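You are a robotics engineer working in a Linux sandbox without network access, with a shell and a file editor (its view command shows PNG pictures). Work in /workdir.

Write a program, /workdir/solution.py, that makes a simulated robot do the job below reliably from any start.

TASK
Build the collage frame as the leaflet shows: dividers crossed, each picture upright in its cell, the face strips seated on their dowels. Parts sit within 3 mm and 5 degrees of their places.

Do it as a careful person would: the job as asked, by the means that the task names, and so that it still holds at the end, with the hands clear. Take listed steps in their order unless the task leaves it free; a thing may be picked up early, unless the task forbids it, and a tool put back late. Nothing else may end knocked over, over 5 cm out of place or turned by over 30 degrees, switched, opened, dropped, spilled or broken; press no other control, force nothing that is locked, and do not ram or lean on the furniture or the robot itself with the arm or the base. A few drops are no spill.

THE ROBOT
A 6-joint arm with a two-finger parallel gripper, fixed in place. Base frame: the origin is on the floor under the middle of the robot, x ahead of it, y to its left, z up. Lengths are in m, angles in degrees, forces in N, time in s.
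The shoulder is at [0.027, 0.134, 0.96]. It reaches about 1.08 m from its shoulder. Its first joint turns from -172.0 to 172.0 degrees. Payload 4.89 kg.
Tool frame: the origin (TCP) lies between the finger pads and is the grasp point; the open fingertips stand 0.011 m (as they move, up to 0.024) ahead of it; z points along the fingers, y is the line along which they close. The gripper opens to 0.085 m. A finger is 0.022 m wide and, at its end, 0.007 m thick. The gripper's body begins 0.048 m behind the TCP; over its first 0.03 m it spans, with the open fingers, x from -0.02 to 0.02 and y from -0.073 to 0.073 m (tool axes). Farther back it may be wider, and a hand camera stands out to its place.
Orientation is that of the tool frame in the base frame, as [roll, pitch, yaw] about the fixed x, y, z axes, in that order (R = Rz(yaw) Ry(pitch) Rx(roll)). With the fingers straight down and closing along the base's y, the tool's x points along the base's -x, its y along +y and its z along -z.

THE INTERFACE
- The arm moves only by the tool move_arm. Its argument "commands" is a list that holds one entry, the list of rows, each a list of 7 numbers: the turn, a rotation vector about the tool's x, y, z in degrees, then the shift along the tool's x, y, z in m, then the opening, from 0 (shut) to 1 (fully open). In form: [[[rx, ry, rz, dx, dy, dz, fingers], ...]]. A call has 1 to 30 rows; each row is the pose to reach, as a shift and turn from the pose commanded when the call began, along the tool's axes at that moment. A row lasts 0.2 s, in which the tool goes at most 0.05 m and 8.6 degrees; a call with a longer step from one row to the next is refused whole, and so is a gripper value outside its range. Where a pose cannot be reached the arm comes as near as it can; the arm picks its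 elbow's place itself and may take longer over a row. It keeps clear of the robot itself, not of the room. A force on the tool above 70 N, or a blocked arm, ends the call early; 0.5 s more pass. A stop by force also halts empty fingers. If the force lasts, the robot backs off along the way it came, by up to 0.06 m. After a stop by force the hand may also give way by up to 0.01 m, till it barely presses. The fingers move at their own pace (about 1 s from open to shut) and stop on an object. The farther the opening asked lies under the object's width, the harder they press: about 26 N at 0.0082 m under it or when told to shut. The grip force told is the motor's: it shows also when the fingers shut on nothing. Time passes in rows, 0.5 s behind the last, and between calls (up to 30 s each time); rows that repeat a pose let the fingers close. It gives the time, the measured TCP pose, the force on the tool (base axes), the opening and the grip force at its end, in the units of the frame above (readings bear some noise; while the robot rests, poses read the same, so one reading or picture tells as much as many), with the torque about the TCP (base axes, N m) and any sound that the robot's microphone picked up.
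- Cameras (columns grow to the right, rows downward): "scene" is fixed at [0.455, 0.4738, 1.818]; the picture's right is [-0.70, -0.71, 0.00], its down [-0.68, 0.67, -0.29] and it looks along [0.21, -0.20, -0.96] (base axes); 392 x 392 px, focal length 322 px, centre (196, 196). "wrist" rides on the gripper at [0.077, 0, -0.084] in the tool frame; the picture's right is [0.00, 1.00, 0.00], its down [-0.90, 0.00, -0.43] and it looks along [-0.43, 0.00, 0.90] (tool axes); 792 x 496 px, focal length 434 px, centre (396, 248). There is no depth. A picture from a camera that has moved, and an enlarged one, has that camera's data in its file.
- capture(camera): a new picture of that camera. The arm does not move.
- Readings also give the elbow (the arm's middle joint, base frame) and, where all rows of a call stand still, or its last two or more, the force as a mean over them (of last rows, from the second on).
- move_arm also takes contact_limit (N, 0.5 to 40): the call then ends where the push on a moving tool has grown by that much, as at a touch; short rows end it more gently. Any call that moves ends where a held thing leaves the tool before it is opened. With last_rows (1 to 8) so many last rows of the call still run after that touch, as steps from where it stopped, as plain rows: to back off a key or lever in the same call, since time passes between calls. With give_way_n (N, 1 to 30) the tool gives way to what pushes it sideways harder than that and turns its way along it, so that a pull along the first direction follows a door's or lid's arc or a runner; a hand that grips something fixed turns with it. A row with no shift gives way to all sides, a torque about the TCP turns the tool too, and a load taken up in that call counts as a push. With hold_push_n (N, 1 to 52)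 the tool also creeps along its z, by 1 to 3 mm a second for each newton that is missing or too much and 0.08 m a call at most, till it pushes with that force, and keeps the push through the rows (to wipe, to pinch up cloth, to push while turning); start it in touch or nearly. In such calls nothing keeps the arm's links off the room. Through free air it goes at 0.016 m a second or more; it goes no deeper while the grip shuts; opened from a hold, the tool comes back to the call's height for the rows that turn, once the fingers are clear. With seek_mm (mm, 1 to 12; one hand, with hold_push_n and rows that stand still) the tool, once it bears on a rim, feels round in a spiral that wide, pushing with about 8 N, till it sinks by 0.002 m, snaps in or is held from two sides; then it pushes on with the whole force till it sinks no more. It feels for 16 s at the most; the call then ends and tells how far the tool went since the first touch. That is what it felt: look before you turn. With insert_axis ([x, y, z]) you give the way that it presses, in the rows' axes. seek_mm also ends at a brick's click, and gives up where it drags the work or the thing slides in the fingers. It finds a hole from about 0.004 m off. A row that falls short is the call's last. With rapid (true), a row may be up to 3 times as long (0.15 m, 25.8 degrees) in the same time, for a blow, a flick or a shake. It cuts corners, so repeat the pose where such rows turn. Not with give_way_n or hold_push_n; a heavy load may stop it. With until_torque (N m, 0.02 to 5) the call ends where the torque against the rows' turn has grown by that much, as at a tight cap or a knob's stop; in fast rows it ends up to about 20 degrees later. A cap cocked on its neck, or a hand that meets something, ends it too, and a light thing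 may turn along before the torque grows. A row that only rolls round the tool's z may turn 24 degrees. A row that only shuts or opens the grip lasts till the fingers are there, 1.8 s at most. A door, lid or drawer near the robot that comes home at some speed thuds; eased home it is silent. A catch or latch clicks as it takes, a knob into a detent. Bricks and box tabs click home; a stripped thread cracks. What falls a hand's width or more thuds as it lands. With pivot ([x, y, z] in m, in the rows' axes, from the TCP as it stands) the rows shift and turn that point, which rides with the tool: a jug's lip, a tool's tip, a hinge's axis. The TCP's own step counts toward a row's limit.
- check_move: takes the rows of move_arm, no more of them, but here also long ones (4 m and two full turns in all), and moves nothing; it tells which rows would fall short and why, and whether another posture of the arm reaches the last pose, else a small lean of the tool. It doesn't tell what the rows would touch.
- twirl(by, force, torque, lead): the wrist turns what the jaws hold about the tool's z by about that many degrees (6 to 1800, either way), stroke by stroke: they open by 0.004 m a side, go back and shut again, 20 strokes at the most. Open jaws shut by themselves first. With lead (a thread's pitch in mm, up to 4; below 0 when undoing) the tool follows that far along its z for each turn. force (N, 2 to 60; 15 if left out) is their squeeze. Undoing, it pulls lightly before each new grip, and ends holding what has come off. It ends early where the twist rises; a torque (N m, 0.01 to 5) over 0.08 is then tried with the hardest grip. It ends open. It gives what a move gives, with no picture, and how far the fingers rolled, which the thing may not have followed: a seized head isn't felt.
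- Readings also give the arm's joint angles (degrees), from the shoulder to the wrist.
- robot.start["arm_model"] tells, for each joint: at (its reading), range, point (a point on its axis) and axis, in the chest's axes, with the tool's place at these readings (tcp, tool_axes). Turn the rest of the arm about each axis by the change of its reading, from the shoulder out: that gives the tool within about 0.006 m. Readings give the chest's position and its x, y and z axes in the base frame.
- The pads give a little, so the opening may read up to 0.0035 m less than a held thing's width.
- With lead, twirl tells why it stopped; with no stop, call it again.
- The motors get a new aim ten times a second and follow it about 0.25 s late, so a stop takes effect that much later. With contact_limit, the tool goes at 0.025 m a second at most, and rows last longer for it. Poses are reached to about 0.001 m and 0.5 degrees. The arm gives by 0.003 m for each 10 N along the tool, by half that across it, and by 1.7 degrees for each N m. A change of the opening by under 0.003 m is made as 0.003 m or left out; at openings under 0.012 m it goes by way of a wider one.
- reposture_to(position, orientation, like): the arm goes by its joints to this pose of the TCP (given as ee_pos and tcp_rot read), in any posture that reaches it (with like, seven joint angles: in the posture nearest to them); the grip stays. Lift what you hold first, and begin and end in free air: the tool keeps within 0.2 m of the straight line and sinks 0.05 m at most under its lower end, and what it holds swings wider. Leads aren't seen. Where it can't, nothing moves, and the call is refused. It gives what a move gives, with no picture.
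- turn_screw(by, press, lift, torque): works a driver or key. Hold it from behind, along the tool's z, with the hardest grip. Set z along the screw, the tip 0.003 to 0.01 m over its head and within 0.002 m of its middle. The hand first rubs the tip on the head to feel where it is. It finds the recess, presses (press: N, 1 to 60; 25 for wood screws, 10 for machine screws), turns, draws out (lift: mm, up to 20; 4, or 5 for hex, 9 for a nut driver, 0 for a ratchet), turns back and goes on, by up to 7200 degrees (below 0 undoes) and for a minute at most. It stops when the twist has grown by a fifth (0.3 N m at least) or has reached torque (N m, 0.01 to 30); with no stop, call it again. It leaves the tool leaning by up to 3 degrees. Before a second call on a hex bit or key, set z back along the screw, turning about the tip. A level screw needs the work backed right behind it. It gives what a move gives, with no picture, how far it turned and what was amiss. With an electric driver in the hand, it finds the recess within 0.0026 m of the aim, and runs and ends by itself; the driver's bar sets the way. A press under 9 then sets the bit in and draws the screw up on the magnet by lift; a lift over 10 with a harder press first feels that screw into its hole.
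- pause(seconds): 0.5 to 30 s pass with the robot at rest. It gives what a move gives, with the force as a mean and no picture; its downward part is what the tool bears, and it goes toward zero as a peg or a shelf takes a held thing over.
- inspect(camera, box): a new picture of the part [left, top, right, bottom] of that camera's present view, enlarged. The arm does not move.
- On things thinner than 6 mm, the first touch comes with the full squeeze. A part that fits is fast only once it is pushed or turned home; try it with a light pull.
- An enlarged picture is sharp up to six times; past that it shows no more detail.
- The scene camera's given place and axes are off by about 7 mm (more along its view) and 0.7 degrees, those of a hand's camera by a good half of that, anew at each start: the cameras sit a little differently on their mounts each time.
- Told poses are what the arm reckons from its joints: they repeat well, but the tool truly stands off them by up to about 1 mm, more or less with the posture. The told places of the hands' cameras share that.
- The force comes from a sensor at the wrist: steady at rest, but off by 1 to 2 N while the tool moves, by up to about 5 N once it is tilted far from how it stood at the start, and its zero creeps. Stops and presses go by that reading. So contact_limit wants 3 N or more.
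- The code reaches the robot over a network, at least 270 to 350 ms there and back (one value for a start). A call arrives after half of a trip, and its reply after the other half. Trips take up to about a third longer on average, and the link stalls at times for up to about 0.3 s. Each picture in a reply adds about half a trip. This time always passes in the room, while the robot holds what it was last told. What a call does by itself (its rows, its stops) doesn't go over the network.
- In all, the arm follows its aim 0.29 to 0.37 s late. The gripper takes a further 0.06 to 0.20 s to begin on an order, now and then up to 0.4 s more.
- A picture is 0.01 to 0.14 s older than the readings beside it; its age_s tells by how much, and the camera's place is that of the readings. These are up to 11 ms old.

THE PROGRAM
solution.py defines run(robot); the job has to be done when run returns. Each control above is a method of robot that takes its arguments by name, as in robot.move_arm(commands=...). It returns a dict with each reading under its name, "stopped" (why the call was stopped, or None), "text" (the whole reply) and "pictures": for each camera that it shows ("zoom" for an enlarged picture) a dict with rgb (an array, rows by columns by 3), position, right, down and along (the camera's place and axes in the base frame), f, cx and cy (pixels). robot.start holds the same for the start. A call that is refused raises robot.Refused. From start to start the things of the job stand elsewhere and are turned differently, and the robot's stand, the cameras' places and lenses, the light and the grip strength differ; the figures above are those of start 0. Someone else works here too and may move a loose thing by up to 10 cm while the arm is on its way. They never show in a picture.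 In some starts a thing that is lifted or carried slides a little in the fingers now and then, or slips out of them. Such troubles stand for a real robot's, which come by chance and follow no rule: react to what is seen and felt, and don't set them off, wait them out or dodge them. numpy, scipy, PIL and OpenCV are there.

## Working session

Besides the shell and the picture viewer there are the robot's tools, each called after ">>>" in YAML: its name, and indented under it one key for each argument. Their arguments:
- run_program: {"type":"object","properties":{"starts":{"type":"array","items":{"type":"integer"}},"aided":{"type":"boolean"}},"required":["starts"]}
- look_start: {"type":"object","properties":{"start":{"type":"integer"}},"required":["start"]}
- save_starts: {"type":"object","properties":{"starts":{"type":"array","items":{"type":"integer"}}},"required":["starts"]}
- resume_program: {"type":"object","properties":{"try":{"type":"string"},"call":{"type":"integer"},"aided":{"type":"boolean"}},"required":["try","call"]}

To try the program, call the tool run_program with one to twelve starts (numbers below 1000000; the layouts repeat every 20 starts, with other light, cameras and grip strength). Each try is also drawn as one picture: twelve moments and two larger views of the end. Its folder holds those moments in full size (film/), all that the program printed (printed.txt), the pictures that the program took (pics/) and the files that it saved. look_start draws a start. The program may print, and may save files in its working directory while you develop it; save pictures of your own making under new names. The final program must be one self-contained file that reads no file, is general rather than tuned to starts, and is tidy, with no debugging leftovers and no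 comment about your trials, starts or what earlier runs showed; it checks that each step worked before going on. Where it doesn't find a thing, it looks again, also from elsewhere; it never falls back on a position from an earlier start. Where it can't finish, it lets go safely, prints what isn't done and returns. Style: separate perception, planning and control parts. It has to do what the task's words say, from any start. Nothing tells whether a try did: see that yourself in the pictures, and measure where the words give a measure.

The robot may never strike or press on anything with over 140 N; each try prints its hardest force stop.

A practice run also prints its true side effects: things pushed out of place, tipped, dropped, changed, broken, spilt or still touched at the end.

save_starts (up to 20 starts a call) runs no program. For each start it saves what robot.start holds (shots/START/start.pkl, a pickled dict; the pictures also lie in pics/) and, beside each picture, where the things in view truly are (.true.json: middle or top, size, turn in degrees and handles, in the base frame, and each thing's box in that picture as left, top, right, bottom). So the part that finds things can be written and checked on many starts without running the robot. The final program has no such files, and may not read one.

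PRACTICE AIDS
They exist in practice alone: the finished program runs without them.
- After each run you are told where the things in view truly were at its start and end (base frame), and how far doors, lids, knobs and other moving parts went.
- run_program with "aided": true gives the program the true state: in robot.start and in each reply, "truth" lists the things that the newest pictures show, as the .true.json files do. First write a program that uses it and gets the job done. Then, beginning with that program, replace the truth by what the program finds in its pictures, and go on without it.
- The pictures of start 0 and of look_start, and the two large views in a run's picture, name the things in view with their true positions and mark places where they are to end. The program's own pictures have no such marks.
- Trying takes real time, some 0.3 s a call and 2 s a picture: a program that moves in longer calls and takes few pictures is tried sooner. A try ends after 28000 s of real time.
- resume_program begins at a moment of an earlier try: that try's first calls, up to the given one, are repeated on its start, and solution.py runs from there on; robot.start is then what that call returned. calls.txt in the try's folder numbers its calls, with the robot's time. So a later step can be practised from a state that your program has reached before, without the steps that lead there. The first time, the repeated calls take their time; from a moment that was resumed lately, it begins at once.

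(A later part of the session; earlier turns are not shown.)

```bash
cd /workdir; cat dev/p0_head.py dev/p1_pose.py dev/p2_shapes.py dev/p2b_kit.py
```

```text
"""Builds the collage frame: crossed dividers, nine picture blocks and four face strips."""

import itertools
from contextlib import suppress
from dataclasses import dataclass, field, replace
from functools import cached_property, lru_cache

import cv2
import numpy as np
from scipy import ndimage
from scipy.optimize import least_squares
from scipy.spatial import ConvexHull
from scipy.spatial.transform import Rotation

# ======================================================================================
# Poses (4 x 4 matrices)
# ======================================================================================

X, Y, Z = np.eye(3)


def unit(v):
    return v / np.maximum(np.linalg.norm(v, axis=-1, keepdims=True), 1e-12)


def pose(rotation=None, position=(0.0, 0.0, 0.0)):
    result = np.eye(4)
    if rotation is not None:
        result[:3, :3] = rotation
    result[:3, 3] = position
    return result


def shift(x=0.0, y=0.0, z=0.0):
    return pose(position=(x, y, z))


def turn(axis, degrees):
    return pose(Rotation.from_rotvec(np.asarray(axis, float) * np.radians(degrees)).as_matrix())


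def inverse(p):
    return pose(p[:3, :3].T, -p[:3, :3].T @ p[:3, 3])


def apply(p, points):
    return np.asarray(points, float) @ p[:3, :3].T + p[:3, 3]


def from_twist(twist):
    """The pose for [shift, rotation vector in radians]."""
    return pose(Rotation.from_rotvec(twist[3:]).as_matrix(), twist[:3])


def to_twist(p):
    return np.r_[p[:3, 3], Rotation.from_matrix(p[:3, :3]).as_rotvec()]


def gap(a, b):
    """Distance (m) and angle (degrees) between two poses."""
    twist = to_twist(inverse(a) @ b)
    return np.linalg.norm(twist[:3]), np.degrees(np.linalg.norm(twist[3:]))


def blend(a, b, share):
    return a @ from_twist(to_twist(inverse(a) @ b) * share)


def raised(p, height):
    return shift(z=height) @ p


def heading_of(direction):
    return np.degrees(np.arctan2(direction[1], direction[0]))


def lean_of(direction):
    """Degrees between a unit vector and straight up."""
    return np.degrees(np.arccos(np.clip(direction[2], -1.0, 1.0)))


# Fingers down and closing along y; the hand camera is then on the -x side and looks along +x.
DOWN = np.diag([-1.0, 1.0, -1.0, 1.0])


def hand_turn(heading=0.0, pitch=0.0, roll=0.0):
    """Orientation of the tool; a positive pitch swings the fingers along the heading."""
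    return turn(Z, heading) @ turn(Y, -pitch) @ turn(X, roll) @ DOWN


# ======================================================================================
# Shapes: the kit, the bench fixture and the hand, as unions of convex solids
# ======================================================================================

MM = 1e-3


class Solid:
    """A convex body, given by its corners."""

    def __init__(self, corners, planes=None):
        self.corners = np.asarray(corners, float)
        if planes is None:
            planes = ConvexHull(self.corners).equations
            planes = planes[np.unique(np.round(planes, 5) + 0.0, axis=0, return_index=True)[1]]
        self.planes, self.middle = planes, self.corners.mean(0)
        self.radius = np.linalg.norm(self.corners - self.middle, axis=1).max()

    def moved(self, p):
        normals = self.planes[:, :3] @ p[:3, :3].T
        return Solid(apply(p, self.corners), np.column_stack([normals, self.planes[:, 3] - normals @ p[:3, 3]]))

    def edges(self):
        """Each edge as its two ends and the normals of its two faces."""
        on = np.abs(self.corners @ self.planes[:, :3].T + self.planes[:, 3]) < 1e-6
        for i, j in itertools.combinations(range(len(self.corners)), 2):
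            faces = np.flatnonzero(on[i] & on[j])
            if len(faces) == 2:
                yield self.corners[i], self.corners[j], self.planes[faces[0], :3], self.planes[faces[1], :3]

    def span(self, origins, rays, margin=0.0):
        """Where each line origin + t * ray enters and leaves; it misses if that is not in order."""
        rate = rays @ self.planes[:, :3].T
        rate = np.where(np.abs(rate) < 1e-9, 1e-9, rate)
        t = (margin - origins @ self.planes[:, :3].T - self.planes[:, 3]) / rate
        return np.where(rate < 0, t, -np.inf).max(-1), np.where(rate > 0, t, np.inf).min(-1)


def hidden(eye, points, solids, margin=0.0, until=0.998):
    """Which points have one of the solids between them and the eye."""
    result = np.zeros(len(points), bool)
    rays = unit(points - eye)
    for solid in solids if len(points) else ():
        offset = solid.middle - eye
        if offset @ offset - (rays @ offset).max() ** 2 > (solid.radius + 2 * MM) ** 2:
            continue
        enter, leave = solid.span(eye, points - eye, margin)
        result |= (enter < leave) & (enter < until) & (leave > 0)
    return result


class Obstacles:
    """Solids to keep clear of."""

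    def __init__(self, solids):
        self.solids = solids
        self.low = np.array([solid.corners.min(0) for solid in solids])
        self.high = np.array([solid.corners.max(0) for solid in solids])

    def clearance(self, points, enough=0.01):
        """The least distance from any of the points, up to enough; below 0 if one lies inside."""
        low, high, least = self.low - enough, self.high + enough, enough
        for k in np.flatnonzero(np.all((low < points.max(0)) & (high > points.min(0)), 1)):
            near, planes = points[np.all((points > low[k]) & (points < high[k]), 1)], self.solids[k].planes
            if len(near):
                least = min(least, (near @ planes[:, :3].T + planes[:, 3]).max(1).min())
        return least


def box(x, y, z):
    """A box from its ranges in mm."""
    return Solid(np.array(list(itertools.product(x, y, z))) * MM)


def both(value):
    return (-value, value)


class Shape:
    """Solids, with points along their edges (each with its direction and its two face normals)."""

    def __init__(self, solids, edges=None, spacing=3 * MM, pale_ends=False):
        self.solids, self.pale_ends = solids, pale_ends
        self.corners = np.vstack([solid.corners for solid in solids])
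        rows = []
        for a, b, first, second in edges or [edge for solid in solids for edge in solid.edges()]:
            length = np.linalg.norm(b - a)
            count = max(int(length / spacing), 3 if length > 3.5 * MM else 1)
            rows += [[a + (b - a) * (k + 1) / (count + 1), unit(b - a), first, second] for k in range(count)]
        self.points, self.tangents, self.first, self.second = np.swapaxes(rows, 0, 1)
        self.outline = np.vstack([self.points, self.corners])
        x = self.points[:, 0]
        self.ends = np.sign(x) * (np.abs(self.tangents[:, 0]) < 0.9) * (np.abs(x) > 0.68 * self.corners[:, 0].max())

    def at(self, p):
        return [solid.moved(p) for solid in self.solids]


@dataclass(eq=False)
class Kind:
    """A sort of part. Its x runs along its length and its z is up in the finished frame."""

    family: str
    name: str
    size: np.ndarray
    shape: Shape
    marks: np.ndarray = None    # x of the notches or dowels


def divider_kind(name, length, notch, notch_side):
    """Two notches of half its height open to the top (+1) or to the bottom (-1)."""
    stops = [-length / 2, -notch - 2.4, -notch + 2.4, notch - 2.4, notch + 2.4, length / 2]
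    solids = [box(both(length / 2), both(2), (0, -7 * notch_side))]
    solids += [box(stops[k:k + 2], both(2), (0, 7 * notch_side)) for k in (0, 2, 4)]
    kind = Kind("divider", name, np.array([length, 4, 14]) * MM, Shape(solids), np.array(both(notch)) * MM)
    kind.notch_side = notch_side
    return kind


# A face strip's section in mm, as a picture shows it; +y is its thin inner lip, and its dowels hang from z = -9.
STRIP_BODY = [(9, 6), (6.5, 7.5), (3.5, 8.3), (-11.5, 8.8), (-14.1, 8.2), (-14.5, 7), (-14.5, -9), (9, -9)]
STRIP_LIP = [(9, -1.6), (14.8, -1.6), (14.8, 2.1), (9, 6)]
BEAD, DOWEL_Y, DOWEL_LENGTH = (7.8, 7.2), -3.0, 9.0


def strip_kind(name, length, dowel):
    """Its ends are mitred, and their faces are paler than the rest."""
    def corners(section, end):
        return np.array([(end * (length / 2 - 15 - y), y, z) for y, z in section]) * MM

    solids = [Solid(np.vstack([corners(section, end) for end in both(1)])) for section in (STRIP_BODY, STRIP_LIP)]
    solids += [box((x - 2.7, x + 2.7), (DOWEL_Y - 2.7, DOWEL_Y + 2.7), (-9 - DOWEL_LENGTH, -9)) for x in both(dowel)]
    left, right = (corners(STRIP_BODY + STRIP_LIP[:-1], end) for end in both(1))
    sides = unit(np.cross(np.roll(left, -1, 0) - left, X))
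    edges = list(zip(left, right, sides, np.roll(sides, 1, 0)))
    for end, loop in zip(both(1), (left, right)):
        edges += zip(loop, np.roll(loop, -1, 0), sides, itertools.repeat(unit(end * X + Y)))
    return Kind("strip", name, np.array([length, 30, 18]) * MM, Shape(solids, edges, pale_ends=True), np.array(both(dowel)) * MM)


SLOT_X, SLOT_Y = 24.67, 30.67
LONG_DIVIDER = divider_kind("long divider", 189, SLOT_Y, +1)
SHORT_DIVIDER = divider_kind("short divider", 153, SLOT_X, -1)
LONG_STRIP = strip_kind("long face strip", 240, 70)
SHORT_STRIP = strip_kind("short face strip", 204, 52)
BLOCK = Kind("block", "picture", np.array([56, 44, 18]) * MM, Shape([box(both(27.75), both(21.75), both(8.85))]))

# The case's own axes: the origin is level with its rim, x follows its red arrow, y is to the left.
FLOOR, MAT, TABLE, RAIL_TOP = -14 * MM, -20 * MM, -29 * MM, -9 * MM
HOLES = np.array([(x, y, 0) for a, b in ((90, 70), (52, 108)) for x in both(a) for y in both(b)]) * MM
ARROW = np.array([0.048, 0.0, FLOOR])


def case_shape():
    """The rim's top is outlined: its border, the opening with its slots, and the dowel holes."""
    def slotted(half, across, slot):
        steps = [(-half, 0)] + [p for s in both(slot) for p in ((s - 2.4, 0), (s - 2.4, 5), (s + 2.4, 5), (s + 2.4, 0))]
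        return np.array([(across + depth, along) for along, depth in steps])

    ends, sides = slotted(90, 72, SLOT_Y), slotted(72, 90, SLOT_X) @ [[0, 1], [-1, 0]]
    circle = 3.25 * np.array([(np.cos(a), np.sin(a)) for a in np.arange(12) * np.pi / 6])
    loops = [np.array([(102, 120), (102, -120), (-102, -120), (-102, 120)]), np.vstack([ends, sides, -ends, -sides])]
    edges = []
    for loop in loops + [hole[:2] / MM + circle for hole in HOLES]:
        corners = np.column_stack([loop, np.zeros(len(loop))]) * MM
        edges += [(a, b, Z, np.cross(Z, unit(b - a))) for a, b in zip(corners, np.roll(corners, -1, 0))]
    solids = [box(both(102), both(120), (-20, -14))]
    solids += [box((s * 72, s * 102), both(120), (-14, 0)) for s in both(1)]
    solids += [box(both(72), (s * 90, s * 120), (-14, 0)) for s in both(1)]
    return Shape(solids, edges, spacing=5 * MM)


CASE = case_shape()

FULL_OPENING = 0.085
FINGER_THICKNESS = 0.007


def fingertip(width):
    """How far the fingertips stand ahead of the TCP; they swing forward as they close."""
    return np.sqrt(0.05715 ** 2 - (width / 2 - 0.0055) ** 2) - 0.03256


def finger_solids(width):
    """Pads, their backing and the links of both fingers, in the tool's axes."""
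    h, t = width / 2 / MM, fingertip(width) / MM
    knuckle_y, knuckle_z = np.interp(h, [0, 15, 42.5], [56, 60, 63]), np.interp(h, [0, 15, 42.5], [-66, -73, -87])
    outlines = [(11, [(h, t), (h + 7, t), (h + 7, t - 38), (h, t - 38)]),
                (7, [(h + 7, t - 6), (h + 11.5, t - 6), (h + 13.5, t - 12), (h + 13.5, t - 42), (h + 7, t - 42)]),
                (13.5, [(h, t - 38), (h + 13, t - 38), (h + 32, t - 47), (knuckle_y + 6, knuckle_z + 3),
                        (knuckle_y + 3, knuckle_z - 6), (h, t - 55)]),
                (19.5, [(h, t - 48), (h + 13, t - 52), (20, -80), (6, -80)])]
    return [Solid([np.array([x, side * y, z]) * MM for y, z in outline for x in both(depth)])
            for depth, outline in outlines for side in both(1)]


PALM = [Solid([np.array([x, side * y, z]) * MM for y, z in ((20, -50), (43, -82), (38, -105))
               for side in both(1) for x in both(15)]),
        Solid([np.array([40 * np.cos(a), 40 * np.sin(a), z]) * MM
               for a in np.arange(12) * np.pi / 6 for z in (-104, -190)]),
        box((61, 95), both(18), (-120, -85)),
        box((-66, -30), both(19), (-124, -84))]


@dataclass(frozen=True)
class Picture:
    """A picture block: the hue of its ground and sides, and the skyline that parts ground from sky."""

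    name: str
    hue: float
    skyline: tuple


MOUNTAINS = ((-26, -3), (-14, 14), (0, -1), (9, 7), (26, -6))
HILLS = ((-26, -9), (-14, -9.5), (10, -6), (26, -8.5))
SEA = ((-26, -5.5), (26, -5.5))

# The leaflet's last panel, row by row from the arrow's side and from left to right.
LEAFLET = [[Picture("blue", 222, MOUNTAINS), Picture("orange", 21, HILLS), Picture("green", 122, HILLS)],
           [Picture("yellow", 48, HILLS), Picture("red", 2, SEA), Picture("teal", 185, SEA)],
           [Picture("purple", 261, MOUNTAINS), Picture("brown", 23, MOUNTAINS), Picture("pink", 335, HILLS)]]
PICTURES = [picture for row in LEAFLET for picture in row]


@dataclass(eq=False)
class Part:
    kind: Kind
    pose: np.ndarray
    picture: Picture = None
    merit: float = 1.0      # how well it fitted the pictures when it was found

    @property
    def name(self):
        return f"{self.picture.name} picture" if self.picture else self.kind.name

    @property
    def solids(self):
        return self.kind.shape.at(self.pose)


@dataclass(eq=False)
class Place:
    """Where a part belongs, in the case's axes."""

    step: int
    kind: Kind
    seat: np.ndarray
    picture: Picture = None
    filled: bool = False

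    @property
    def name(self):
        return Part(self.kind, self.seat, self.picture).name

    def takes(self, part):
        return part.kind is self.kind and part.picture is self.picture


def leaflet_places():
    """All places, in the order of the leaflet's steps."""
    places = [Place(2, LONG_DIVIDER, shift(x * MM, 0, FLOOR + 7 * MM) @ turn(Z, -90)) for x in (SLOT_X, -SLOT_X)]
    places += [Place(3, SHORT_DIVIDER, shift(0, y * MM, FLOOR + 7 * MM)) for y in both(SLOT_Y)]
    pitch_x, pitch_y = (SLOT_X + 2 + 72) / 2 * MM, (SLOT_Y + 2 + 90) / 2 * MM
    for r, row in enumerate(LEAFLET):
        places += [Place(4 + r, BLOCK, shift((1 - r) * pitch_x, (1 - c) * pitch_y, FLOOR + 9 * MM) @ turn(Z, -90), picture)
                   for c, picture in enumerate(row)]
    for kind, reach, heading in ((LONG_STRIP, 87, 90), (LONG_STRIP, 87, -90), (SHORT_STRIP, 105, 0), (SHORT_STRIP, 105, 180)):
        places.append(Place(7, kind, turn(Z, heading) @ shift(0, -reach * MM, 9 * MM)))
    return places


RAIL_X, RAIL_Y = 35, (160, 420)
TABLE_FRONT = -245 * MM


def fixture_solids():
    """The table, the mat with its rails, holders and corner stops, and what lies beside it, in the case's axes."""
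    solids = [box((-200, 130), both(430), (-40, -20)), box((-135, 130), (490, 680), (-40, -17)),
              box((-198, -168), (495, 665), (-40, -5)), box((TABLE_FRONT / MM, 600), (-900, 1200), (-200, -29))]
    solids += [box((x - 6, x + 6), RAIL_Y, (-20, -9)) for x in both(RAIL_X)]
    holders = [(x, y) for x in (-140, -180) for y in both(62)] + [(x, y) for x in (-150, -185) for y in (218, 342)]
    solids += [box((x + s * 3, x + s * 10), (y - 6, y + 6), (-20, -14)) for x, y in holders for s in both(1)]
    for a, b in itertools.product(both(1), both(1)):
        solids += [box((a * 103, a * 110), (b * 95, b * 128), (-20, -14)),
                   box((a * 78, a * 110), (b * 121, b * 128), (-20, -14))]
    return solids


FIXTURE = fixture_solids()
BENCH_X, BENCH_Y = (-0.25, 0.25), (-0.60, 0.66)


def leaning_card(foot, y):
    return Solid(np.array([(x, side, z) for side in y for x, z in ((foot, -29), (foot + 150, 240), (600, 240), (600, -29))]) * MM)


# The room that the leaflet, and the card beside it, may take up behind the mat.
CARDS = [leaning_card(140, (-250, 310)), leaning_card(170, (520, 1000))]


@dataclass
class Bench:
    """What the robot believes to be on the table."""

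    case: np.ndarray
    places: list = field(default_factory=leaflet_places)
    loose: list = field(default_factory=list)

    def target(self, place):
        return self.case @ place.seat

    def built(self):
        return [Part(place.kind, self.target(place), place.picture) for place in self.places if place.filled]

    def parts(self, without=None):
        return [part for part in self.loose if part is not without] + self.built()

    def solids(self, without=None):
        """Everything that stands high enough to hide a part."""
        return CASE.at(self.case) + [solid for part in self.parts(without) for solid in part.solids]

    def supports(self, without=None):
        return Obstacles([solid.moved(self.case) for solid in FIXTURE] + self.solids(without))

    def obstacles(self, without=None):
        return Obstacles([solid.moved(self.case) for solid in FIXTURE + CARDS] + self.solids(without))

    def missing(self):
        """The open places for which no loose part is known."""
        spare, places = list(self.loose), []
        for place in self.places:
            part = next((part for part in spare if place.takes(part)), None)
            if part and not place.filled:
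                spare.remove(part)
            elif not place.filled:
                places.append(place)
        return places
```

```bash
cd /workdir; cat dev/p3a_view.py dev/p3b_fit.py
```

```text
# ======================================================================================
# Perception: pictures and the hand camera's calibration
# ======================================================================================

def told_camera(picture):
    axes = np.column_stack([picture["right"], picture["down"], picture["along"]])
    return pose(Rotation.from_matrix(axes).as_matrix(), picture["position"])


def told_tool(reading):
    return pose(Rotation.from_euler("xyz", reading["tcp_rot"], degrees=True).as_matrix(), reading["ee_pos"])


class Optics:
    """What is known of the hand camera: its seat on the tool and its colour cast."""

    def __init__(self, start):
        self.told_mount = inverse(told_tool(start)) @ told_camera(start["pictures"]["wrist"])
        self.error = np.eye(4)
        self.gains = np.ones(3)
        self.level = 0.0

    @property
    def mount(self):
        return self.told_mount @ self.error


def sample(image, pixels):
    """Bilinear look-up at an array of (column, row) pairs."""
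    flat = np.clip(pixels, -1e4, 1e4).reshape(-1, 2).astype(np.float32)
    grid = np.resize(flat, (len(flat) // 512 + 1, 512, 2))
    values = cv2.remap(image, grid[..., 0], grid[..., 1], cv2.INTER_LINEAR, borderMode=cv2.BORDER_REPLICATE)
    return values.reshape(-1, *image.shape[2:])[:len(flat)].reshape(*pixels.shape[:-1], *image.shape[2:])


def ramp(values, low, high):
    return np.clip((values - low) / (high - low), 0.0, 1.0)


def closed(image, size):
    """The image with dark things narrower than size filled in by their surroundings."""
    kernel = cv2.getStructuringElement(cv2.MORPH_RECT, (int(size) | 1, int(size) | 1))
    return cv2.morphologyEx(image, cv2.MORPH_CLOSE, kernel)


class View:
    """One picture of the hand camera."""

    def __init__(self, picture, optics, tool, width):
        self.optics, self.tool, self.width, self.rgb = optics, tool, width, picture["rgb"]
        self.focal, self.centre = picture["f"], np.array([picture["cx"], picture["cy"]]) - 0.5

    @property
    def camera(self):
        return self.tool @ self.optics.mount

    @property
    def eye(self):
        return self.camera[:3, 3]

    def project(self, points):
        local = apply(inverse(self.camera), points)
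        return self.centre + self.focal * local[..., :2] / np.maximum(local[..., 2:], 0.01)

    def onto_level(self, pixels, height):
        """Where the rays through these pixels meet a level plane."""
        local = (np.asarray(pixels, float) - self.centre) / self.focal
        rays = np.concatenate([local, np.ones_like(local[..., :1])], -1) @ self.camera[:3, :3].T
        return self.eye + rays * (height - self.eye[2]) / np.minimum(rays[..., 2:], -0.05)

    def scale(self, point):
        """Pixels to the metre at this point."""
        return self.focal / max(apply(inverse(self.camera), point)[2], 0.05)

    def silhouette(self, solids, grow=0):
        mask = np.zeros(self.rgb.shape[:2], np.uint8)
        for solid in solids:
            corners = np.round(np.clip(self.project(solid.corners), -1e4, 1e4) * 8).astype(np.int32)
            cv2.fillConvexPoly(mask, cv2.convexHull(corners), 1, shift=3)
        return cv2.dilate(mask, np.ones((2 * grow + 1, 2 * grow + 1), np.uint8)) if grow else mask

    @cached_property
    def clear(self):
        """1 where the room is seen, 0 on the fingers and the picture's border."""
        fingers = [solid.moved(self.tool) for solid in finger_solids(self.width)]
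        mask = 1 - self.silhouette(fingers, grow=7)
        mask[:3], mask[-3:], mask[:, :3], mask[:, -3:] = 0, 0, 0, 0
        return mask.astype(np.float32)

    def shows(self, points):
        return sample(self.clear, self.project(points)) > 0.99

    @cached_property
    def colour(self):
        return cv2.GaussianBlur(self.rgb.astype(np.float32), (0, 0), 0.7) * self.optics.gains.astype(np.float32)

    @cached_property
    def brightness(self):
        """The green channel, lifted so that the green table counts as light as the mat."""
        red, green, blue = np.moveaxis(self.colour, -1, 0)
        return green + 1.8 * np.clip(green - red, 0, None) + 0.5 * np.clip(red - green - 10, 0, None)

    @cached_property
    def greenness(self):
        """About 0.1 on the table's top, in light or shade, and 0 on greys and browns."""
        red, green, _ = np.moveaxis(cv2.GaussianBlur(self.colour, (0, 0), 0.6), -1, 0)
        return np.clip((green - red) / (green + red + 25), -0.01, 0.15)

    @cached_property
    def darkness(self):
        """1 on the dark dividers and strips, 0 on what they lie on."""
        size = 0.06 * self.focal / max(self.eye[2] - self.optics.level, 0.08)
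        ground = cv2.blur(closed(cv2.medianBlur(self.brightness, 5), size), (15, 15))
        red, green, blue = np.moveaxis(self.colour, -1, 0)
        tint = np.maximum.reduce([1.6 * (green - red), red - blue, blue - red]) / (self.colour.max(-1) + 15)
        return ramp(self.brightness / np.minimum(ground, 215), 0.74, 0.54) * ramp(tint, 0.4, 0.22)

    @cached_property
    def gold(self):
        """How much a pixel looks like a strip's gilt bead or like bare wood."""
        red, green, blue = np.moveaxis(self.colour, -1, 0)
        return ramp((np.minimum(red, 1.5 * green) - blue) / (red + 25), 0.15, 0.4)

    @cached_property
    def vivid(self):
        """1 on the picture blocks' colours, 0 on greys and on the green of the table."""
        hue, saturation, value = np.moveaxis(cv2.cvtColor(self.colour / 255, cv2.COLOR_RGB2HSV), -1, 0)
        table = ramp(np.abs(hue - 152), 24, 16) * ramp(saturation, 0.62, 0.5)
        return ramp(saturation, 0.16, 0.3) * ramp(value, 0.1, 0.18) * (1 - table)

    def dark_spots(self, radius):
        """Middles of the round dark spots of about this radius (pixels)."""
        grey = cv2.GaussianBlur(self.rgb[..., 1].astype(np.float32), (0, 0), 0.7)
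        ratio = grey / np.maximum(closed(grey, 3.5 * radius + 3), 1)
        count, labels, stats, _ = cv2.connectedComponentsWithStats((ratio < 0.68).astype(np.uint8))
        spots = []
        for k in range(1, count):
            left, top, wide, high, area = stats[k]
            disc = np.pi * radius ** 2
            if not (0.3 * disc < area < 2.6 * disc and area > 0.62 * wide * high and 0.45 < wide / high < 2.2):
                continue
            window = np.s_[max(top - 2, 0):top + high + 2, max(left - 2, 0):left + wide + 2]
            weight = ramp(ratio[window], 0.85, 0.6) * ndimage.binary_dilation(labels[window] == k, iterations=2)
            row, column = ndimage.center_of_mass(weight)
            if self.clear[window].all():
                spots.append((window[1].start + column, window[0].start + row))
        return np.reshape(spots, (-1, 2))


def find_case(view, level):
    """The case's rough pose from its pattern of holes and its red arrow, or None."""
    spots = view.dark_spots(3.2 * MM * view.scale(view.onto_level(view.centre, level)))
    places = view.onto_level(spots, level)[:, :2] @ [1, 1j]
    pattern = HOLES[:, :2] @ [1, 1j]
    best, most = None, 5.5
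    for (a, b), (i, j) in itertools.product(itertools.permutations(places, 2), ((0, 1), (2, 3), (4, 5), (6, 7))):
        twist = (b - a) / (pattern[j] - pattern[i])
        if abs(abs(twist) - 1) > 0.1:
            continue
        middle = a - twist * pattern[i]
        misses = np.abs((middle + twist * pattern)[:, None] - places).min(1)
        votes = np.sum(np.clip(1.2 - misses / 0.015, 0, 1))
        if votes > most:
            position = view.eye + (np.array([middle.real, middle.imag, level]) - view.eye) / abs(twist)
            case = shift(*position) @ turn(Z, np.degrees(np.angle(twist)))
            around = ARROW + np.array([(x, y, 0) for x in range(-8, 9, 2) for y in range(-8, 9, 2)]) * MM
            red, green, _ = sample(view.rgb, view.project(apply(case, around))).astype(float).T
            if np.mean(red > 1.5 * green) > 0.12:
                best, most = case, votes
    return best


def calibrate(optics, views, case):
    """Adjusts the camera's seat and the case's pose together, on the holes seen from several sides.

    Returns the case's pose, or None if the views do not agree."""
    spots = [view.dark_spots(3.2 * MM * view.scale(case[:3, 3])) for view in views]
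    latitude = np.array([8 * MM] * 3 + [0.02] * 3 + [0.03] * 3 + [0.002, 0.002, 0.1])

    def seen_at(x):
        optics.error = from_twist(x[:6] * latitude[:6])
        return [view.project(apply(case @ from_twist(x[6:] * latitude[6:]), HOLES)) for view in views]

    def misfit(x, pairs):
        pixels = seen_at(x)
        return np.r_[np.ravel([pixels[v][h] - spot for v, h, spot in pairs]) / 0.4, x]

    x = np.zeros(12)
    for reach in (26, 10, 3):
        pairs = [(v, h, found[np.linalg.norm(found - pixel, axis=1).argmin()])
                 for v, (found, pixels) in enumerate(zip(spots, seen_at(x))) for h, pixel in enumerate(pixels)
                 if len(found) and np.linalg.norm(found - pixel, axis=1).min() < reach]
        if len(pairs) < 4 * len(views):
            return None
        x = least_squares(misfit, x, args=(pairs,), loss="soft_l1").x
    if np.median(np.abs(misfit(x, pairs)[:-12])) > 2.0:
        return None
    case = case @ from_twist(x[6:] * latitude[6:])
    patch = apply(case, [(a * MM, b * MM, FLOOR) for a in range(-60, 31, 10) for b in range(-80, 81, 10)])
    white = np.vstack([sample(view.rgb, view.project(patch))[view.shows(patch)] for view in views]).astype(float)
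    white = white[white.max(1) <= max(np.percentile(white.max(1), 25), 235)]
    optics.gains, optics.level = np.median(white[:, 1:2] / white, 0), case[2, 3] + MAT
    return case


# ======================================================================================
# Perception: fitting a shape's edges to pictures
# ======================================================================================

def leeway(x, y, z, roll, pitch, yaw):
    """How far a pose may be off, along and about its own axes (mm and degrees)."""
    return np.r_[np.array([x, y, z]) * MM, np.radians([roll, pitch, yaw])]


@dataclass
class Trace:
    """The points of a shape's edges that one view should show."""

    local: np.ndarray
    ends: np.ndarray    # -1 or +1 on the shape's two ends, else 0
    pixels: np.ndarray
    normals: np.ndarray


def trace(view, shape, p, style, others=()):
    """Style 'dark' takes the silhouette and that of pale ends, 'colour' every edge in sight and 'light' the top's outline."""
    eye = apply(inverse(p), view.eye)
    toward = unit(eye - shape.points)
    first, second = np.sum(shape.first * toward, 1), np.sum(shape.second * toward, 1)
    border = first * second < 0
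    inner = {"dark": (np.minimum(first, second) > 0) & (shape.ends != 0) & shape.pale_ends,
             "colour": border | (np.minimum(first, second) > 0.25), "light": first > 0}[style]
    chosen = np.flatnonzero((inner | border & (style == "dark")) & view.shows(apply(p, shape.points)))
    local, inner = shape.points[chosen], inner[chosen]
    across = unit(np.cross(shape.tangents[chosen], toward[chosen]))
    outward = shape.second[chosen] + shape.first[chosen] * (~inner | (style == "colour"))[:, None]
    across *= np.where(np.sum(across * outward, 1) < 0, -1, 1)[:, None]
    keep = ~hidden(view.eye, apply(p, local), others, margin=0.4 * MM, until=0.985)
    keep[inner] &= ~hidden(eye, local[inner], shape.solids, margin=-0.1 * MM)
    keep[~inner] &= ~hidden(eye, (local + 0.8 * MM * across)[~inner], shape.solids, until=np.inf)
    normals = unit((across[keep] @ p[:3, :3].T @ view.camera[:3, :3])[:, :2])
    return Trace(local[keep], shape.ends[chosen[keep]], view.project(apply(p, local[keep])), normals)


def edge_strength(view, style, line, reach):
    """How strong an edge of this style is at each pixel step from -reach to reach along the normals."""
    steps = np.arange(-reach - 4, reach + 5)[:, None, None]
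    normals = line.normals[:, None, None]
    places = line.pixels[:, None, None] + steps * normals + np.array([[-1.3], [0.0], [1.3]]) * (normals @ [[0, 1], [-1, 0]])
    if style != "light":
        colour = sample(view.colour, places).mean(2)
        change = 2 * np.linalg.norm(colour[:, 2:] - colour[:, :-2], axis=-1) / (colour[:, 1:-1].max(-1) + 70)
    if style != "colour":
        values = sample(view.brightness, places).mean(2)
        rise = (values[:, 2:] - values[:, :-2]) / (ndimage.maximum_filter1d(values, 9)[:, 1:-1] + 30)
    if style == "dark":
        inside = sample(view.darkness, places - 2 * normals).mean(2)[:, 1:-1]
        green = sample(view.greenness, places).mean(2)
        change = np.maximum.reduce([4 * rise * (0.3 + 0.7 * inside), np.where(line.ends, 0.9, 0.3)[:, None] * change,
                                    14 * (green[:, 2:] - green[:, :-2])])
    elif style == "light":
        change = np.maximum(-6 * rise, 0)
    # The edges of things are sharp, those of shadows are soft.
    return change[:, 3:-3] - (0.5 if style == "dark" else 0.25) * (change[:, :-6] + change[:, 6:])


def find_edges(view, style, line, reach):
    """For each traced point, the offset (pixels) of the best edge nearby and how much to trust it."""
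    strength = edge_strength(view, style, line, reach + 1)
    before, middle, after = strength[:, :-2], strength[:, 1:-1], strength[:, 2:]
    steps = np.arange(-reach, reach + 1)
    peaks = np.minimum(middle, 1.0) * ((middle >= before) & (middle > after)) * np.exp(-0.6 * (steps / reach) ** 2)
    pick = np.arange(len(peaks)), peaks.argmax(1)
    curve = np.minimum(before[pick] - 2 * middle[pick] + after[pick], -1e-6)
    offsets = steps[pick[1]] + np.clip(0.5 * (before[pick] - after[pick]) / curve, -0.5, 0.5)
    return offsets, ramp(middle[pick], 0.08, 0.35) * (peaks[pick] > 0)


@dataclass
class Fit:
    pose: np.ndarray
    hits: np.ndarray    # for each point of its edges in sight: whether the picture has an edge there
    ends: np.ndarray
    shaded: np.ndarray  # whether the point lies against something dark, where no edge need show

    @property
    def matched(self):
        return self.hits.sum()

    @property
    def quality(self):
        """The share of the edges that were found; each end counts as much as if it were long."""
        ends = [(self.hits[self.ends == end].sum() + 1.5) / (np.sum(self.ends == end) + 2) for end in both(1)]
        expected = len(self.hits) - 0.6 * np.sum((1 - self.hits) * self.shaded)
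        return self.matched / max(expected, 20) * (0.5 + 0.25 * min(ends) + 0.125 * sum(ends))


def slopes(view, line, p, about):
    """How far (pixels) each traced point moves along its normal for a small twist in the axes 'about'."""
    to_camera, arms = inverse(view.camera) @ p @ about, apply(inverse(about), line.local)
    seen = apply(to_camera, arms)
    slope = np.column_stack([line.normals, -np.sum(line.normals * seen[:, :2], 1) / seen[:, 2]])
    slope = (slope * view.focal / seen[:, 2:]) @ to_camera[:3, :3]
    return np.hstack([slope, np.cross(arms, slope)])


def twists(x=(0,), y=(0,), z=(0,), roll=(0,), pitch=(0,), yaw=(0,)):
    """All combinations of these shifts (mm) and turns (degrees)."""
    return np.array(list(itertools.product(x, y, z, roll, pitch, yaw))) * leeway(1, 1, 1, 1, 1, 1)


def spread(reach, step):
    return step * np.arange(-int(reach / step), int(reach / step) + 1)


def search_shape(views, shape, style, guess, grids, others=(), about=np.eye(4), play=0.8 * MM):
    """Tries all twists of each grid in turn, and returns the pose that lies best on the views' edges."""
    tables = []
    for view in views:
        line = trace(view, shape, guess, style, others)
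        if len(line.local):
            rows = slopes(view, line, guess, about)
            reach = int(min(np.abs(rows @ np.vstack(grids).T).max() + 4, 110))
            strength = np.clip(edge_strength(view, style, line, reach), 0, 0.7) * (1 + 2 * np.abs(line.ends))[:, None]
            blur = max(int(play * view.scale(guess[:3, 3])), 1)
            tables.append((rows, reach, ndimage.uniform_filter1d(ndimage.maximum_filter1d(strength, 2 * blur + 1), 3)))
    best = np.zeros(6)
    for grid in grids if tables else ():
        tries = best + grid
        scores = sum(np.take_along_axis(table, np.clip(rows @ tries.T + reach + 0.5, 0, 2 * reach).astype(int), 1).sum(0)
                     for rows, reach, table in tables)
        best = tries[np.argmax(scores - 20 * np.linalg.norm(tries * [1, 1, 1, 0.05, 0.05, 0.05], axis=1))]
    return guess @ about @ from_twist(best) @ inverse(about)


def fit_shape(views, shape, style, guess, slack, reaches=(2.5, 1.2, 0.6), others=(), about=np.eye(4)):
    """Moves a shape from the guess till its edges lie on those of the views.

    The reaches are in mm; the slack counts in the axes 'about', which are given in the shape's."""
    p = guess
    for reach in reaches:
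        rows, columns = [np.zeros((0, 6))], [np.zeros((5, 0))]
        for view in views:
            line = trace(view, shape, p, style, others)
            if len(line.local):
                radius = int(np.clip(np.ceil(reach * MM * view.scale(p[:3, 3])), 2, 40))
                shaded = sample(view.darkness, line.pixels + 3 * line.normals) * (style == "dark")
                rows.append(slopes(view, line, p, about))
                columns.append([*find_edges(view, style, line, radius), np.full(len(shaded), radius), line.ends, shaded])
        rows, (offsets, trust, radii, ends, shaded) = np.vstack(rows), np.hstack(columns)
        step, drift = np.zeros(6), to_twist(inverse(guess @ about) @ p @ about)
        for tightness in (0.8, 0.5, 0.3, 0.2, 0.2):
            weights = 0.25 * trust / (1 + ((offsets - rows @ step) / np.maximum(tightness * radii, 0.5)) ** 2) ** 2
            step = np.linalg.solve((rows.T * weights) @ rows + np.diag(slack ** -2),
                                   (rows.T * weights) @ offsets - drift / slack ** 2)
        p = p @ about @ from_twist(step) @ inverse(about)
    return Fit(p, trust * ramp(np.abs(offsets - rows @ step), 2.2, 1.0), ends, shaded)
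```

```bash
cd /workdir; cat dev/p3c_find.py dev/p3d_track.py
```

```text
# ======================================================================================
# Perception: finding the loose parts
# ======================================================================================

CELL = 2 * MM
FAINT_FIT, GOOD_FIT, SURE_FIT = 0.42, 0.58, 0.85


def top_view(views, layer, bench, level, without=None):
    """A layer of the views, averaged on a level plane of the bench; known parts are left out."""
    x, y = np.meshgrid(np.arange(*BENCH_X, CELL), np.arange(*BENCH_Y, CELL))
    points = apply(bench.case, np.stack([x, y, np.full_like(x, level)], -1))
    known = [solid for part in bench.parts(without) for solid in part.solids]
    total, weight = np.zeros(x.shape, np.float32), np.zeros(x.shape, np.float32)
    for view in views:
        pixels = view.project(points)
        seen = sample(view.clear * (1 - view.silhouette(known, grow=2)), pixels)
        total += seen * sample(cv2.blur(getattr(view, layer), (2, 2)), pixels)
        weight += seen
    return total / np.maximum(weight, 1.0)


def bench_pose(bench, pixel, level, heading):
    x, y = np.array([BENCH_X[0], BENCH_Y[0]]) + np.asarray(pixel) * CELL
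    return bench.case @ shift(x, y, level) @ turn(Z, heading)


def bar_seeds(image, length, width, flank, count):
    """The best places of a dark bar in a top view, each as (strength, pixel, heading)."""
    side = int(np.hypot(*image.shape))
    long, wide, far = int(length / CELL), max(int(width / CELL), 2), int(flank / CELL)
    found = []
    for heading in np.arange(0, 180, 2.0):
        matrix = cv2.getRotationMatrix2D((image.shape[1] / 2, image.shape[0] / 2), heading, 1.0)
        matrix[:, 2] += (side - np.array(image.shape[::-1])) / 2
        turned = cv2.warpAffine(image, matrix, (side, side))
        inside, beyond = cv2.blur(turned, (long | 1, wide | 1)), cv2.blur(turned, (7, wide | 1))
        score = (inside - 0.4 * (np.roll(inside, far, 0) + np.roll(inside, -far, 0))
                 - 0.1 * (np.roll(beyond, long // 2 + 7, 1) + np.roll(beyond, -long // 2 - 7, 1)))
        for _ in range(count):
            _, strength, _, (column, row) = cv2.minMaxLoc(score)
            if strength < 0.25:
                break
            found.append((strength, cv2.invertAffineTransform(matrix) @ (column, row, 1), heading))
            score[max(row - far, 0):row + far, max(column - long // 2, 0):column + long // 2] = 0
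    seeds = []
    for seed in sorted(found, key=lambda s: -s[0]):
        offsets = [((seed[1] - pixel) @ [1, 1j] * np.exp(-1j * np.radians(heading)), seed[2] - heading)
                   for _, pixel, heading in seeds]
        if not any(abs(o.real) < long / 2 and abs(o.imag) < far and abs(np.sin(np.radians(a))) < 0.4 for o, a in offsets):
            seeds.append(seed)
    return seeds[:count]


def marks_support(views, kind, p, others):
    """Evidence for a bar's way up: light through its notches, or its gilt bead and its dowels in sight."""
    if kind.family == "divider":
        points = np.array([(x + dx * MM, 0, kind.notch_side * z * MM)
                           for x in kind.marks for dx in both(0.8) for z in (2.5, 3.5, 4.5, 5.5)])
    else:
        reach = kind.size[0] / 2 - 0.03
        points = [(x, (BEAD[0] + 0.4) * MM, (BEAD[1] + 0.5) * MM) for x in np.linspace(-reach, reach, 40)]
        points = np.array(points + [(x, DOWEL_Y * MM, z * MM) for x in kind.marks for z in np.linspace(-17, -12, 8)])
    support = 0.0
    for view in views:
        eye, world = apply(inverse(p), view.eye), apply(p, points)
        seen = view.shows(world) & ~hidden(view.eye, world, others, until=0.98)
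        if kind.family == "divider":
            seen &= ~hidden(eye, points, kind.shape.solids, margin=0.6 * MM, until=np.inf)
            support += 1.5 * np.sum(1 - 2 * sample(view.darkness, view.project(world))[seen])
        else:
            seen &= ~hidden(eye, points, kind.shape.solids[:2], margin=0.2 * MM)
            support += np.sum(2.5 * sample(cv2.dilate(view.gold, np.ones((3, 3))), view.project(world))[seen] - 1)
    return support


def facing(views, kind, p, most):
    """Those views that show the most of a part at p, the nearer ones first."""
    points = apply(p, kind.shape.outline[::5])
    shares = [view.shows(points).mean() / np.sqrt(np.linalg.norm(view.eye - p[:3, 3])) for view in views]
    return [views[k] for k in np.argsort(shares)[::-1][:most] if shares[k] > 0.25]


def settled(part, supports):
    """1 if the part touches what it lies on, less if it floats or is sunk in."""
    rest = supports.clearance(apply(part.pose, part.kind.shape.outline))
    return ramp(abs(rest), 6 * MM, 2 * MM)


ACROSS = twists(y=spread(12, 1.5), z=spread(12, 2), yaw=spread(3, 0.75))
ALONG = twists(x=spread(24, 1.5))
CLOSER = twists(y=spread(2, 1), z=spread(2, 1), roll=spread(12, 6), pitch=spread(4, 1), yaw=spread(0.5, 0.5))
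STANCES = {"divider": [turn(X, roll) for roll in (0, 78, 102)],
           "strip": [turn(Z, way) @ turn(X, roll) for way in (0, 180) for roll in (0, 35, -25, -47, 90, 180, -147)]}


def judge_bar(views, kind, guess, others, reaches=(2.5, 1.2, 0.6)):
    """Fits a divider or strip. Returns (merit, pose)."""
    fit = fit_shape(views, kind.shape, "dark", guess, leeway(5, 4, 4, 8, 3, 3), reaches, others)
    ways = [fit.pose, fit.pose @ turn(X, 180)] if kind.family == "divider" else [fit.pose]
    marks = [np.clip(marks_support(views, kind, p, others) / max(len(fit.hits), 100), -0.3, 0.3) + 0.01 * p[2, 2]
             for p in ways]
    return fit.quality * min(fit.matched / 60, 1.0) + 0.6 * max(marks), ways[np.argmax(marks)]


def fit_bar(views, kind, seed, others, supports):
    """The best pose of a divider or strip near the seed, however it lies. Returns (merit, pose)."""
    views, rough, found = facing(views, kind, seed, 6), [], []
    for stance in STANCES[kind.family]:
        p = search_shape(views[:4], kind.shape, "dark", seed @ stance, (ACROSS, ALONG, CLOSER), others, inverse(stance))
        rough.append(judge_bar(views[:4], kind, p, others, (2.5,)))
    for merit, p in sorted(rough, key=lambda r: -r[0])[:3]:
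        if merit > 0.25:
            p = search_shape(views, kind.shape, "dark", p, (ALONG, CLOSER), others)
            merit, p = judge_bar(views, kind, p, others)
        found.append((merit * (0.5 + 0.5 * settled(Part(kind, p), supports)), p))
    return max(found, key=lambda r: r[0])


def overlap(a, b):
    """Whether two parts are taken to fill the same space."""
    line = np.outer(np.linspace(-0.45, 0.45, 19), a.kind.size * X)
    local = np.abs(apply(inverse(b.pose) @ a.pose, line))
    return np.mean(np.all(local < b.kind.size / 2 + [0, 2.5 * MM, 2.5 * MM], 1)) > 0.3


def find_bars(views, bench, least):
    """Adds those of the missing dividers and strips that the views show to the bench's loose parts."""
    searches = {"strip": ((-3, -14), 0.016, 0.028, 0.025), "divider": ((-13, -25, 2), 0.004, 0.016, 0.0)}
    for family, (levels, width, flank, mitre) in searches.items():
        for _ in range(2):
            wanted = [place.kind for place in bench.missing() if place.kind.family == family]
            others, supports, fits = bench.solids(), bench.supports(), []
            for level in levels if wanted else ():
                image = top_view(views, "darkness", bench, level * MM)
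                for kind in dict.fromkeys(wanted):
                    for _, pixel, heading in bar_seeds(image, kind.size[0] - mitre, width, flank, len(wanted) + 2):
                        seed = bench_pose(bench, pixel, level * MM, heading)
                        if not any(k is kind and m > SURE_FIT and overlap(Part(kind, seed), Part(kind, p)) for m, p, k in fits):
                            fits.append((*fit_bar(views, kind, seed, others, supports), kind))
            taken = bench.parts()
            for merit, p, kind in sorted(fits, key=lambda f: -f[0]):
                part = Part(kind, p, merit=merit)
                if merit > least and not any(overlap(part, other) for other in taken):
                    taken.append(part)
                    if kind in wanted:
                        wanted.remove(kind)
                        bench.loose.append(part)


def skyline_contrast(views, p, skyline):
    """How much paler the face of a block at p is above this skyline than below it, in the best view."""
    x = np.linspace(-24, 24, 25)
    y = np.interp(x, *np.transpose(skyline))
    gap_y = 3.2 * np.hypot(1, np.gradient(y, x))
    points = apply(p, np.array([np.column_stack([x, y + s * gap_y, np.full_like(x, 9)]) for s in both(1)]) * MM)
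    best = 0.0
    for view in views:
        seen = view.shows(points).all(0)
        if seen.sum() > 14 and unit(view.eye - p[:3, 3]) @ p[:3, 2] > 0.3:
            below, above = sample(view.colour, view.project(points)).min(-1)[:, seen]
            best = max(best, np.mean(np.clip((above - below) / (above + 20), -0.2, 0.35)))
    return best


def block_hue(views, p):
    """The hue (degrees) and brightness of a block's most colourful patches, or None if it has none."""
    grid = np.array(list(itertools.product(np.linspace(-0.9, 0.9, 11), repeat=3)))
    points = apply(p, grid / np.abs(grid).max(1, keepdims=True).clip(0.1) * 0.92 * BLOCK.size / 2)
    colours = np.vstack([sample(view.colour, view.project(points))[view.shows(points)] for view in views])
    hue, saturation, value = cv2.cvtColor(colours[None].astype(np.float32) / 255, cv2.COLOR_RGB2HSV)[0].T
    strong = (saturation > 0.22) & (value > 0.08)
    if strong.sum() < 0.25 * len(hue) or strong.sum() < 50:
        return None
    strong &= saturation >= np.median(saturation[strong])
    middle = np.angle(np.mean(np.exp(1j * np.radians(hue[strong]))), deg=True)
    return middle + np.median((hue[strong] - middle + 180) % 360 - 180), np.percentile(value[strong], 60)


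def read_block(views, p):
    """Tells which picture a block at p is and turns the pose to fit it. Returns (part, doubt) or None."""
    colour = block_hue(views, p)
    if colour is None:
        return None
    turns = [p @ flip for flip in (np.eye(4), turn(Z, 180), turn(X, 180), turn(Y, 180))]
    readings = []
    for picture in PICTURES:
        doubt = abs((colour[0] - picture.hue + 180) % 360 - 180) / 12
        if picture.name in ("orange", "brown"):
            doubt += ramp(colour[1], 0.35, 0.6) if picture.name == "brown" else ramp(colour[1], 0.6, 0.35)
        if doubt < 3:
            contrasts = [skyline_contrast(views, q, picture.skyline) for q in turns]
            facing = [max(unit(view.eye - q[:3, 3]) @ q[:3, 2] for view in views) for q in turns]
            way = np.argmax(contrasts) if max(contrasts) > 0.07 else np.argmin(facing)
            readings.append((Part(BLOCK, turns[way], picture), doubt - 5 * max(contrasts)))
    return min(readings, key=lambda r: r[1], default=None)


def block_seeds(image, count):
    """The best places of a block in a top view of vivid colours, each as (pixel, heading)."""
    image = closed(image, 0.016 / CELL)
    grid = np.arange(-22, 23) * CELL
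    headings, scores = np.arange(0, 180, 10), []
    for heading in headings:
        local = (grid + 1j * grid[:, None]) * np.exp(-1j * np.radians(heading))
        beyond = np.maximum(np.abs(local.real) - BLOCK.size[0] / 2, np.abs(local.imag) - BLOCK.size[1] / 2)
        inside, ring = beyond < 0, (beyond > 3 * MM) & (beyond < 9 * MM)
        scores.append(cv2.filter2D(image, -1, inside / inside.sum() - 0.6 * ring / ring.sum()))
    best, way = np.max(scores, 0), np.argmax(scores, 0)
    for _ in range(count):
        _, strength, _, pixel = cv2.minMaxLoc(best)
        if strength > 0.12:
            yield pixel, headings[way[pixel[::-1]]]
            cv2.circle(best, pixel, int(0.035 / CELL), 0.0, -1)


def fit_block(views, seed, others, supports):
    """The best pose of a block near the seed, lying flat or else standing on a side. Returns (merit, pose)."""
    views = facing(views, BLOCK, seed, 6)
    slack, found = leeway(8, 8, 4, 9, 9, 12), []
    flat = [turn(Z, heading) for heading in (0, -15, 15, 90)]
    aside = [shift(x * MM, y * MM) @ turn(Z, heading) for x, y in ((9, 0), (-9, 0), (0, 9), (0, -9)) for heading in (0, 90)]
    upended = [turn(Z, heading) @ stance for heading in range(0, 180, 30)
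               for stance in (shift(z=0.013) @ turn(X, 90), shift(z=0.019) @ turn(Y, 90))]
    for stances in (flat, aside + [turn(Z, 45), turn(Z, -45)], upended):
        rough = [fit_shape(views[:4], BLOCK.shape, "colour", seed @ stance, slack, (9, 6, 3, 2), others) for stance in stances]
        for fit in sorted(rough, key=lambda f: f.quality)[-2:]:
            fit = fit_shape(views, BLOCK.shape, "colour", fit.pose, slack, (5, 2.5, 1.2, 0.6), others)
            rest = settled(Part(BLOCK, fit.pose), supports)
            found.append((fit.quality * min(fit.matched / 60, 1.0) * (0.5 + 0.5 * rest), fit.pose))
        if not 0.2 < max(merit for merit, _ in found) < GOOD_FIT + 0.15:
            break
    return max(found, key=lambda f: f[0])


def find_blocks(views, bench, least):
    """Adds those of the missing picture blocks that the views show to the bench's loose parts."""
    wanted = [place.picture for place in bench.missing() if place.picture]
    if not wanted:
        return
    others, supports, readings = bench.solids(), bench.supports(), []
    for pixel, heading in block_seeds(top_view(views, "vivid", bench, MAT + 14 * MM), len(wanted) + 8):
        seed = bench_pose(bench, pixel, MAT + 8 * MM, heading)
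        rises = (0, 10, 21) if supports.clearance(apply(seed, BLOCK.shape.outline)) < -4 * MM else (0,)
        merit, p = max((fit_block(views, raised(seed, rise * MM), others, supports) for rise in rises), key=lambda f: f[0])
        reading = read_block(views, p) if merit > least else None
        if reading:
            readings.append((reading[1] - 4 * merit, replace(reading[0], merit=merit)))
    for doubt, part in sorted(readings, key=lambda r: r[0]):
        if doubt < -1.5 and part.picture in wanted and not any(overlap(part, other) for other in bench.parts()):
            wanted.remove(part.picture)
            bench.loose.append(part)


# ======================================================================================
# Perception: checking on known things
# ======================================================================================

NEARBY = (twists(x=spread(6, 1), y=spread(6, 1), yaw=spread(3, 1)), twists(x=spread(2, 1), z=spread(4, 1), pitch=spread(3, 1)))


def style_of(kind):
    return "colour" if kind is BLOCK else "dark"


def find_again(views, part, bench):
    """The part as close views show it at about its known place, however it lies now; None if it is not there."""
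    others, supports = bench.solids(part), bench.supports(part)
    seed = shift(*part.pose[:3, 3]) @ turn(Z, heading_of(part.pose[:3, 0]))
    if part.kind is BLOCK:
        fit = fit_shape(views, BLOCK.shape, "colour", search_shape(views, BLOCK.shape, "colour", part.pose, NEARBY, others),
                        leeway(3, 3, 3, 5, 5, 5), others=others)
        merit, p = (fit.quality, fit.pose) if fit.quality > GOOD_FIT + 0.1 else fit_block(views, seed, others, supports)
        reading = read_block(views, p) if merit > GOOD_FIT - 0.08 else None
        return reading and replace(reading[0], merit=merit)
    merit, p = judge_bar(views, part.kind, search_shape(views, part.kind.shape, "dark", part.pose, NEARBY, others), others)
    if merit < SURE_FIT:
        merit, p = max((merit, p), fit_bar(views, part.kind, seed, others, supports), key=lambda r: r[0])
    return replace(part, pose=p, merit=merit) if merit > GOOD_FIT else None


def track_part(view, part, others):
    """Fits a part that is expected to lie where it was, to one more view."""
    return fit_shape([view], part.kind.shape, style_of(part.kind), part.pose, leeway(1, 1, 0.4, 0.5, 0.5, 0.7), others=others)


def track_held(view, held):
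    """Fits the part in the fingers, where it may have slid and swivelled between the pads."""
    shape, style, about = held.kind.shape, style_of(held.kind), inverse(held.pose)
    guess, reaches = view.tool @ held.pose, (2, 1, 0.5, 0.3)
    if held.kind.family == "divider":   # seen edge-on, it shows neither its depth nor its swivel
        p = search_shape([view], shape, style, guess, [twists(x=spread(14, 0.5), y=spread(1, 0.5))], about=about)
        return fit_shape([view], shape, style, p, leeway(3, 0.5, 0.02, 0.1, 0.02, 0.5), reaches[1:], about=about)

    def plausibility(fit):
        return fit.quality - gap(guess, fit.pose)[1] / 150

    slack = leeway(3, 0.5, 1.5, 0.5, 2, 0.5)
    best = fit_shape([view], shape, style, guess, slack, reaches, about=about)
    if best.quality < SURE_FIT:
        grid = twists(x=spread(12, 1), z=spread(8, 2), pitch=spread(8, 2))
        starts = [search_shape([view], shape, style, guess @ about @ turn(Y, pitch) @ held.pose, [grid], about=about)
                  for pitch in (0, -14, 14, -28, 28)]
        rival = max((fit_shape([view], shape, style, p, slack, reaches, about=about) for p in starts), key=plausibility)
        best = rival if plausibility(rival) > plausibility(best) + 0.04 else best
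    if shape.pale_ends:     # the two edges of an end face lie close together and are easily confused
        p = search_shape([view], shape, style, best.pose, [twists(x=spread(3, 0.2))], about=about, play=0.2 * MM)
        best = fit_shape([view], shape, style, p, slack, (0.6, 0.4, 0.3), about=about)
    return best


def track_seated(views, part, others):
    """Fits a part that has been let go in its place, where it may have stuck on the way down."""
    shape, style, slack = part.kind.shape, style_of(part.kind), leeway(1, 1, 2, 2, 2, 1)
    grid = twists(z=np.arange(0, 10.1, 1), pitch=spread(6, 0.75), roll=spread(12, 3) if part.kind is BLOCK else (0,))
    home, raised_up = (fit_shape(views, shape, style, p, slack, (1.5, 1.0, 0.6), others)
                       for p in (part.pose, search_shape(views, shape, style, part.pose, [grid], others)))
    return raised_up if raised_up.quality > home.quality + 0.05 else home


def track_case(views, bench, in_front=()):
    """The pose of the case, which lies loose between its corner stops on a loose mat; None if the views do not tell."""
    def fitted(p):
        others = [solid for part in [*replace(bench, case=p).parts(), *in_front] for solid in part.solids]
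        return fit_shape(views, CASE, "light", p, leeway(1.5, 1.5, 1, 0.15, 0.15, 0.7), (2.5, 1.2, 0.6, 0.4), others)

    fit = fitted(bench.case)
    if fit.quality > 0.5 and fit.matched > 40:
        return fit.pose
    # It may have been pushed along: each round dark spot near one of its holes is tried as that hole.
    middle = bench.case[:3, 3]
    spots = [spot for view in views[:2] for spot in view.onto_level(view.dark_spots(3.2 * MM * view.scale(middle)), middle[2])]
    fits = [fitted(shift(*spot) @ turn(Z, yaw) @ shift(*-hole) @ bench.case) for spot in spots
            for hole in apply(bench.case, HOLES) if np.linalg.norm(spot - hole) < 0.05 for yaw in (0, -2, 2)]
    fit = max(fits, key=lambda f: f.quality * f.matched, default=fit)
    return fit.pose if fit.quality > 0.65 and fit.matched > 30 else None
```

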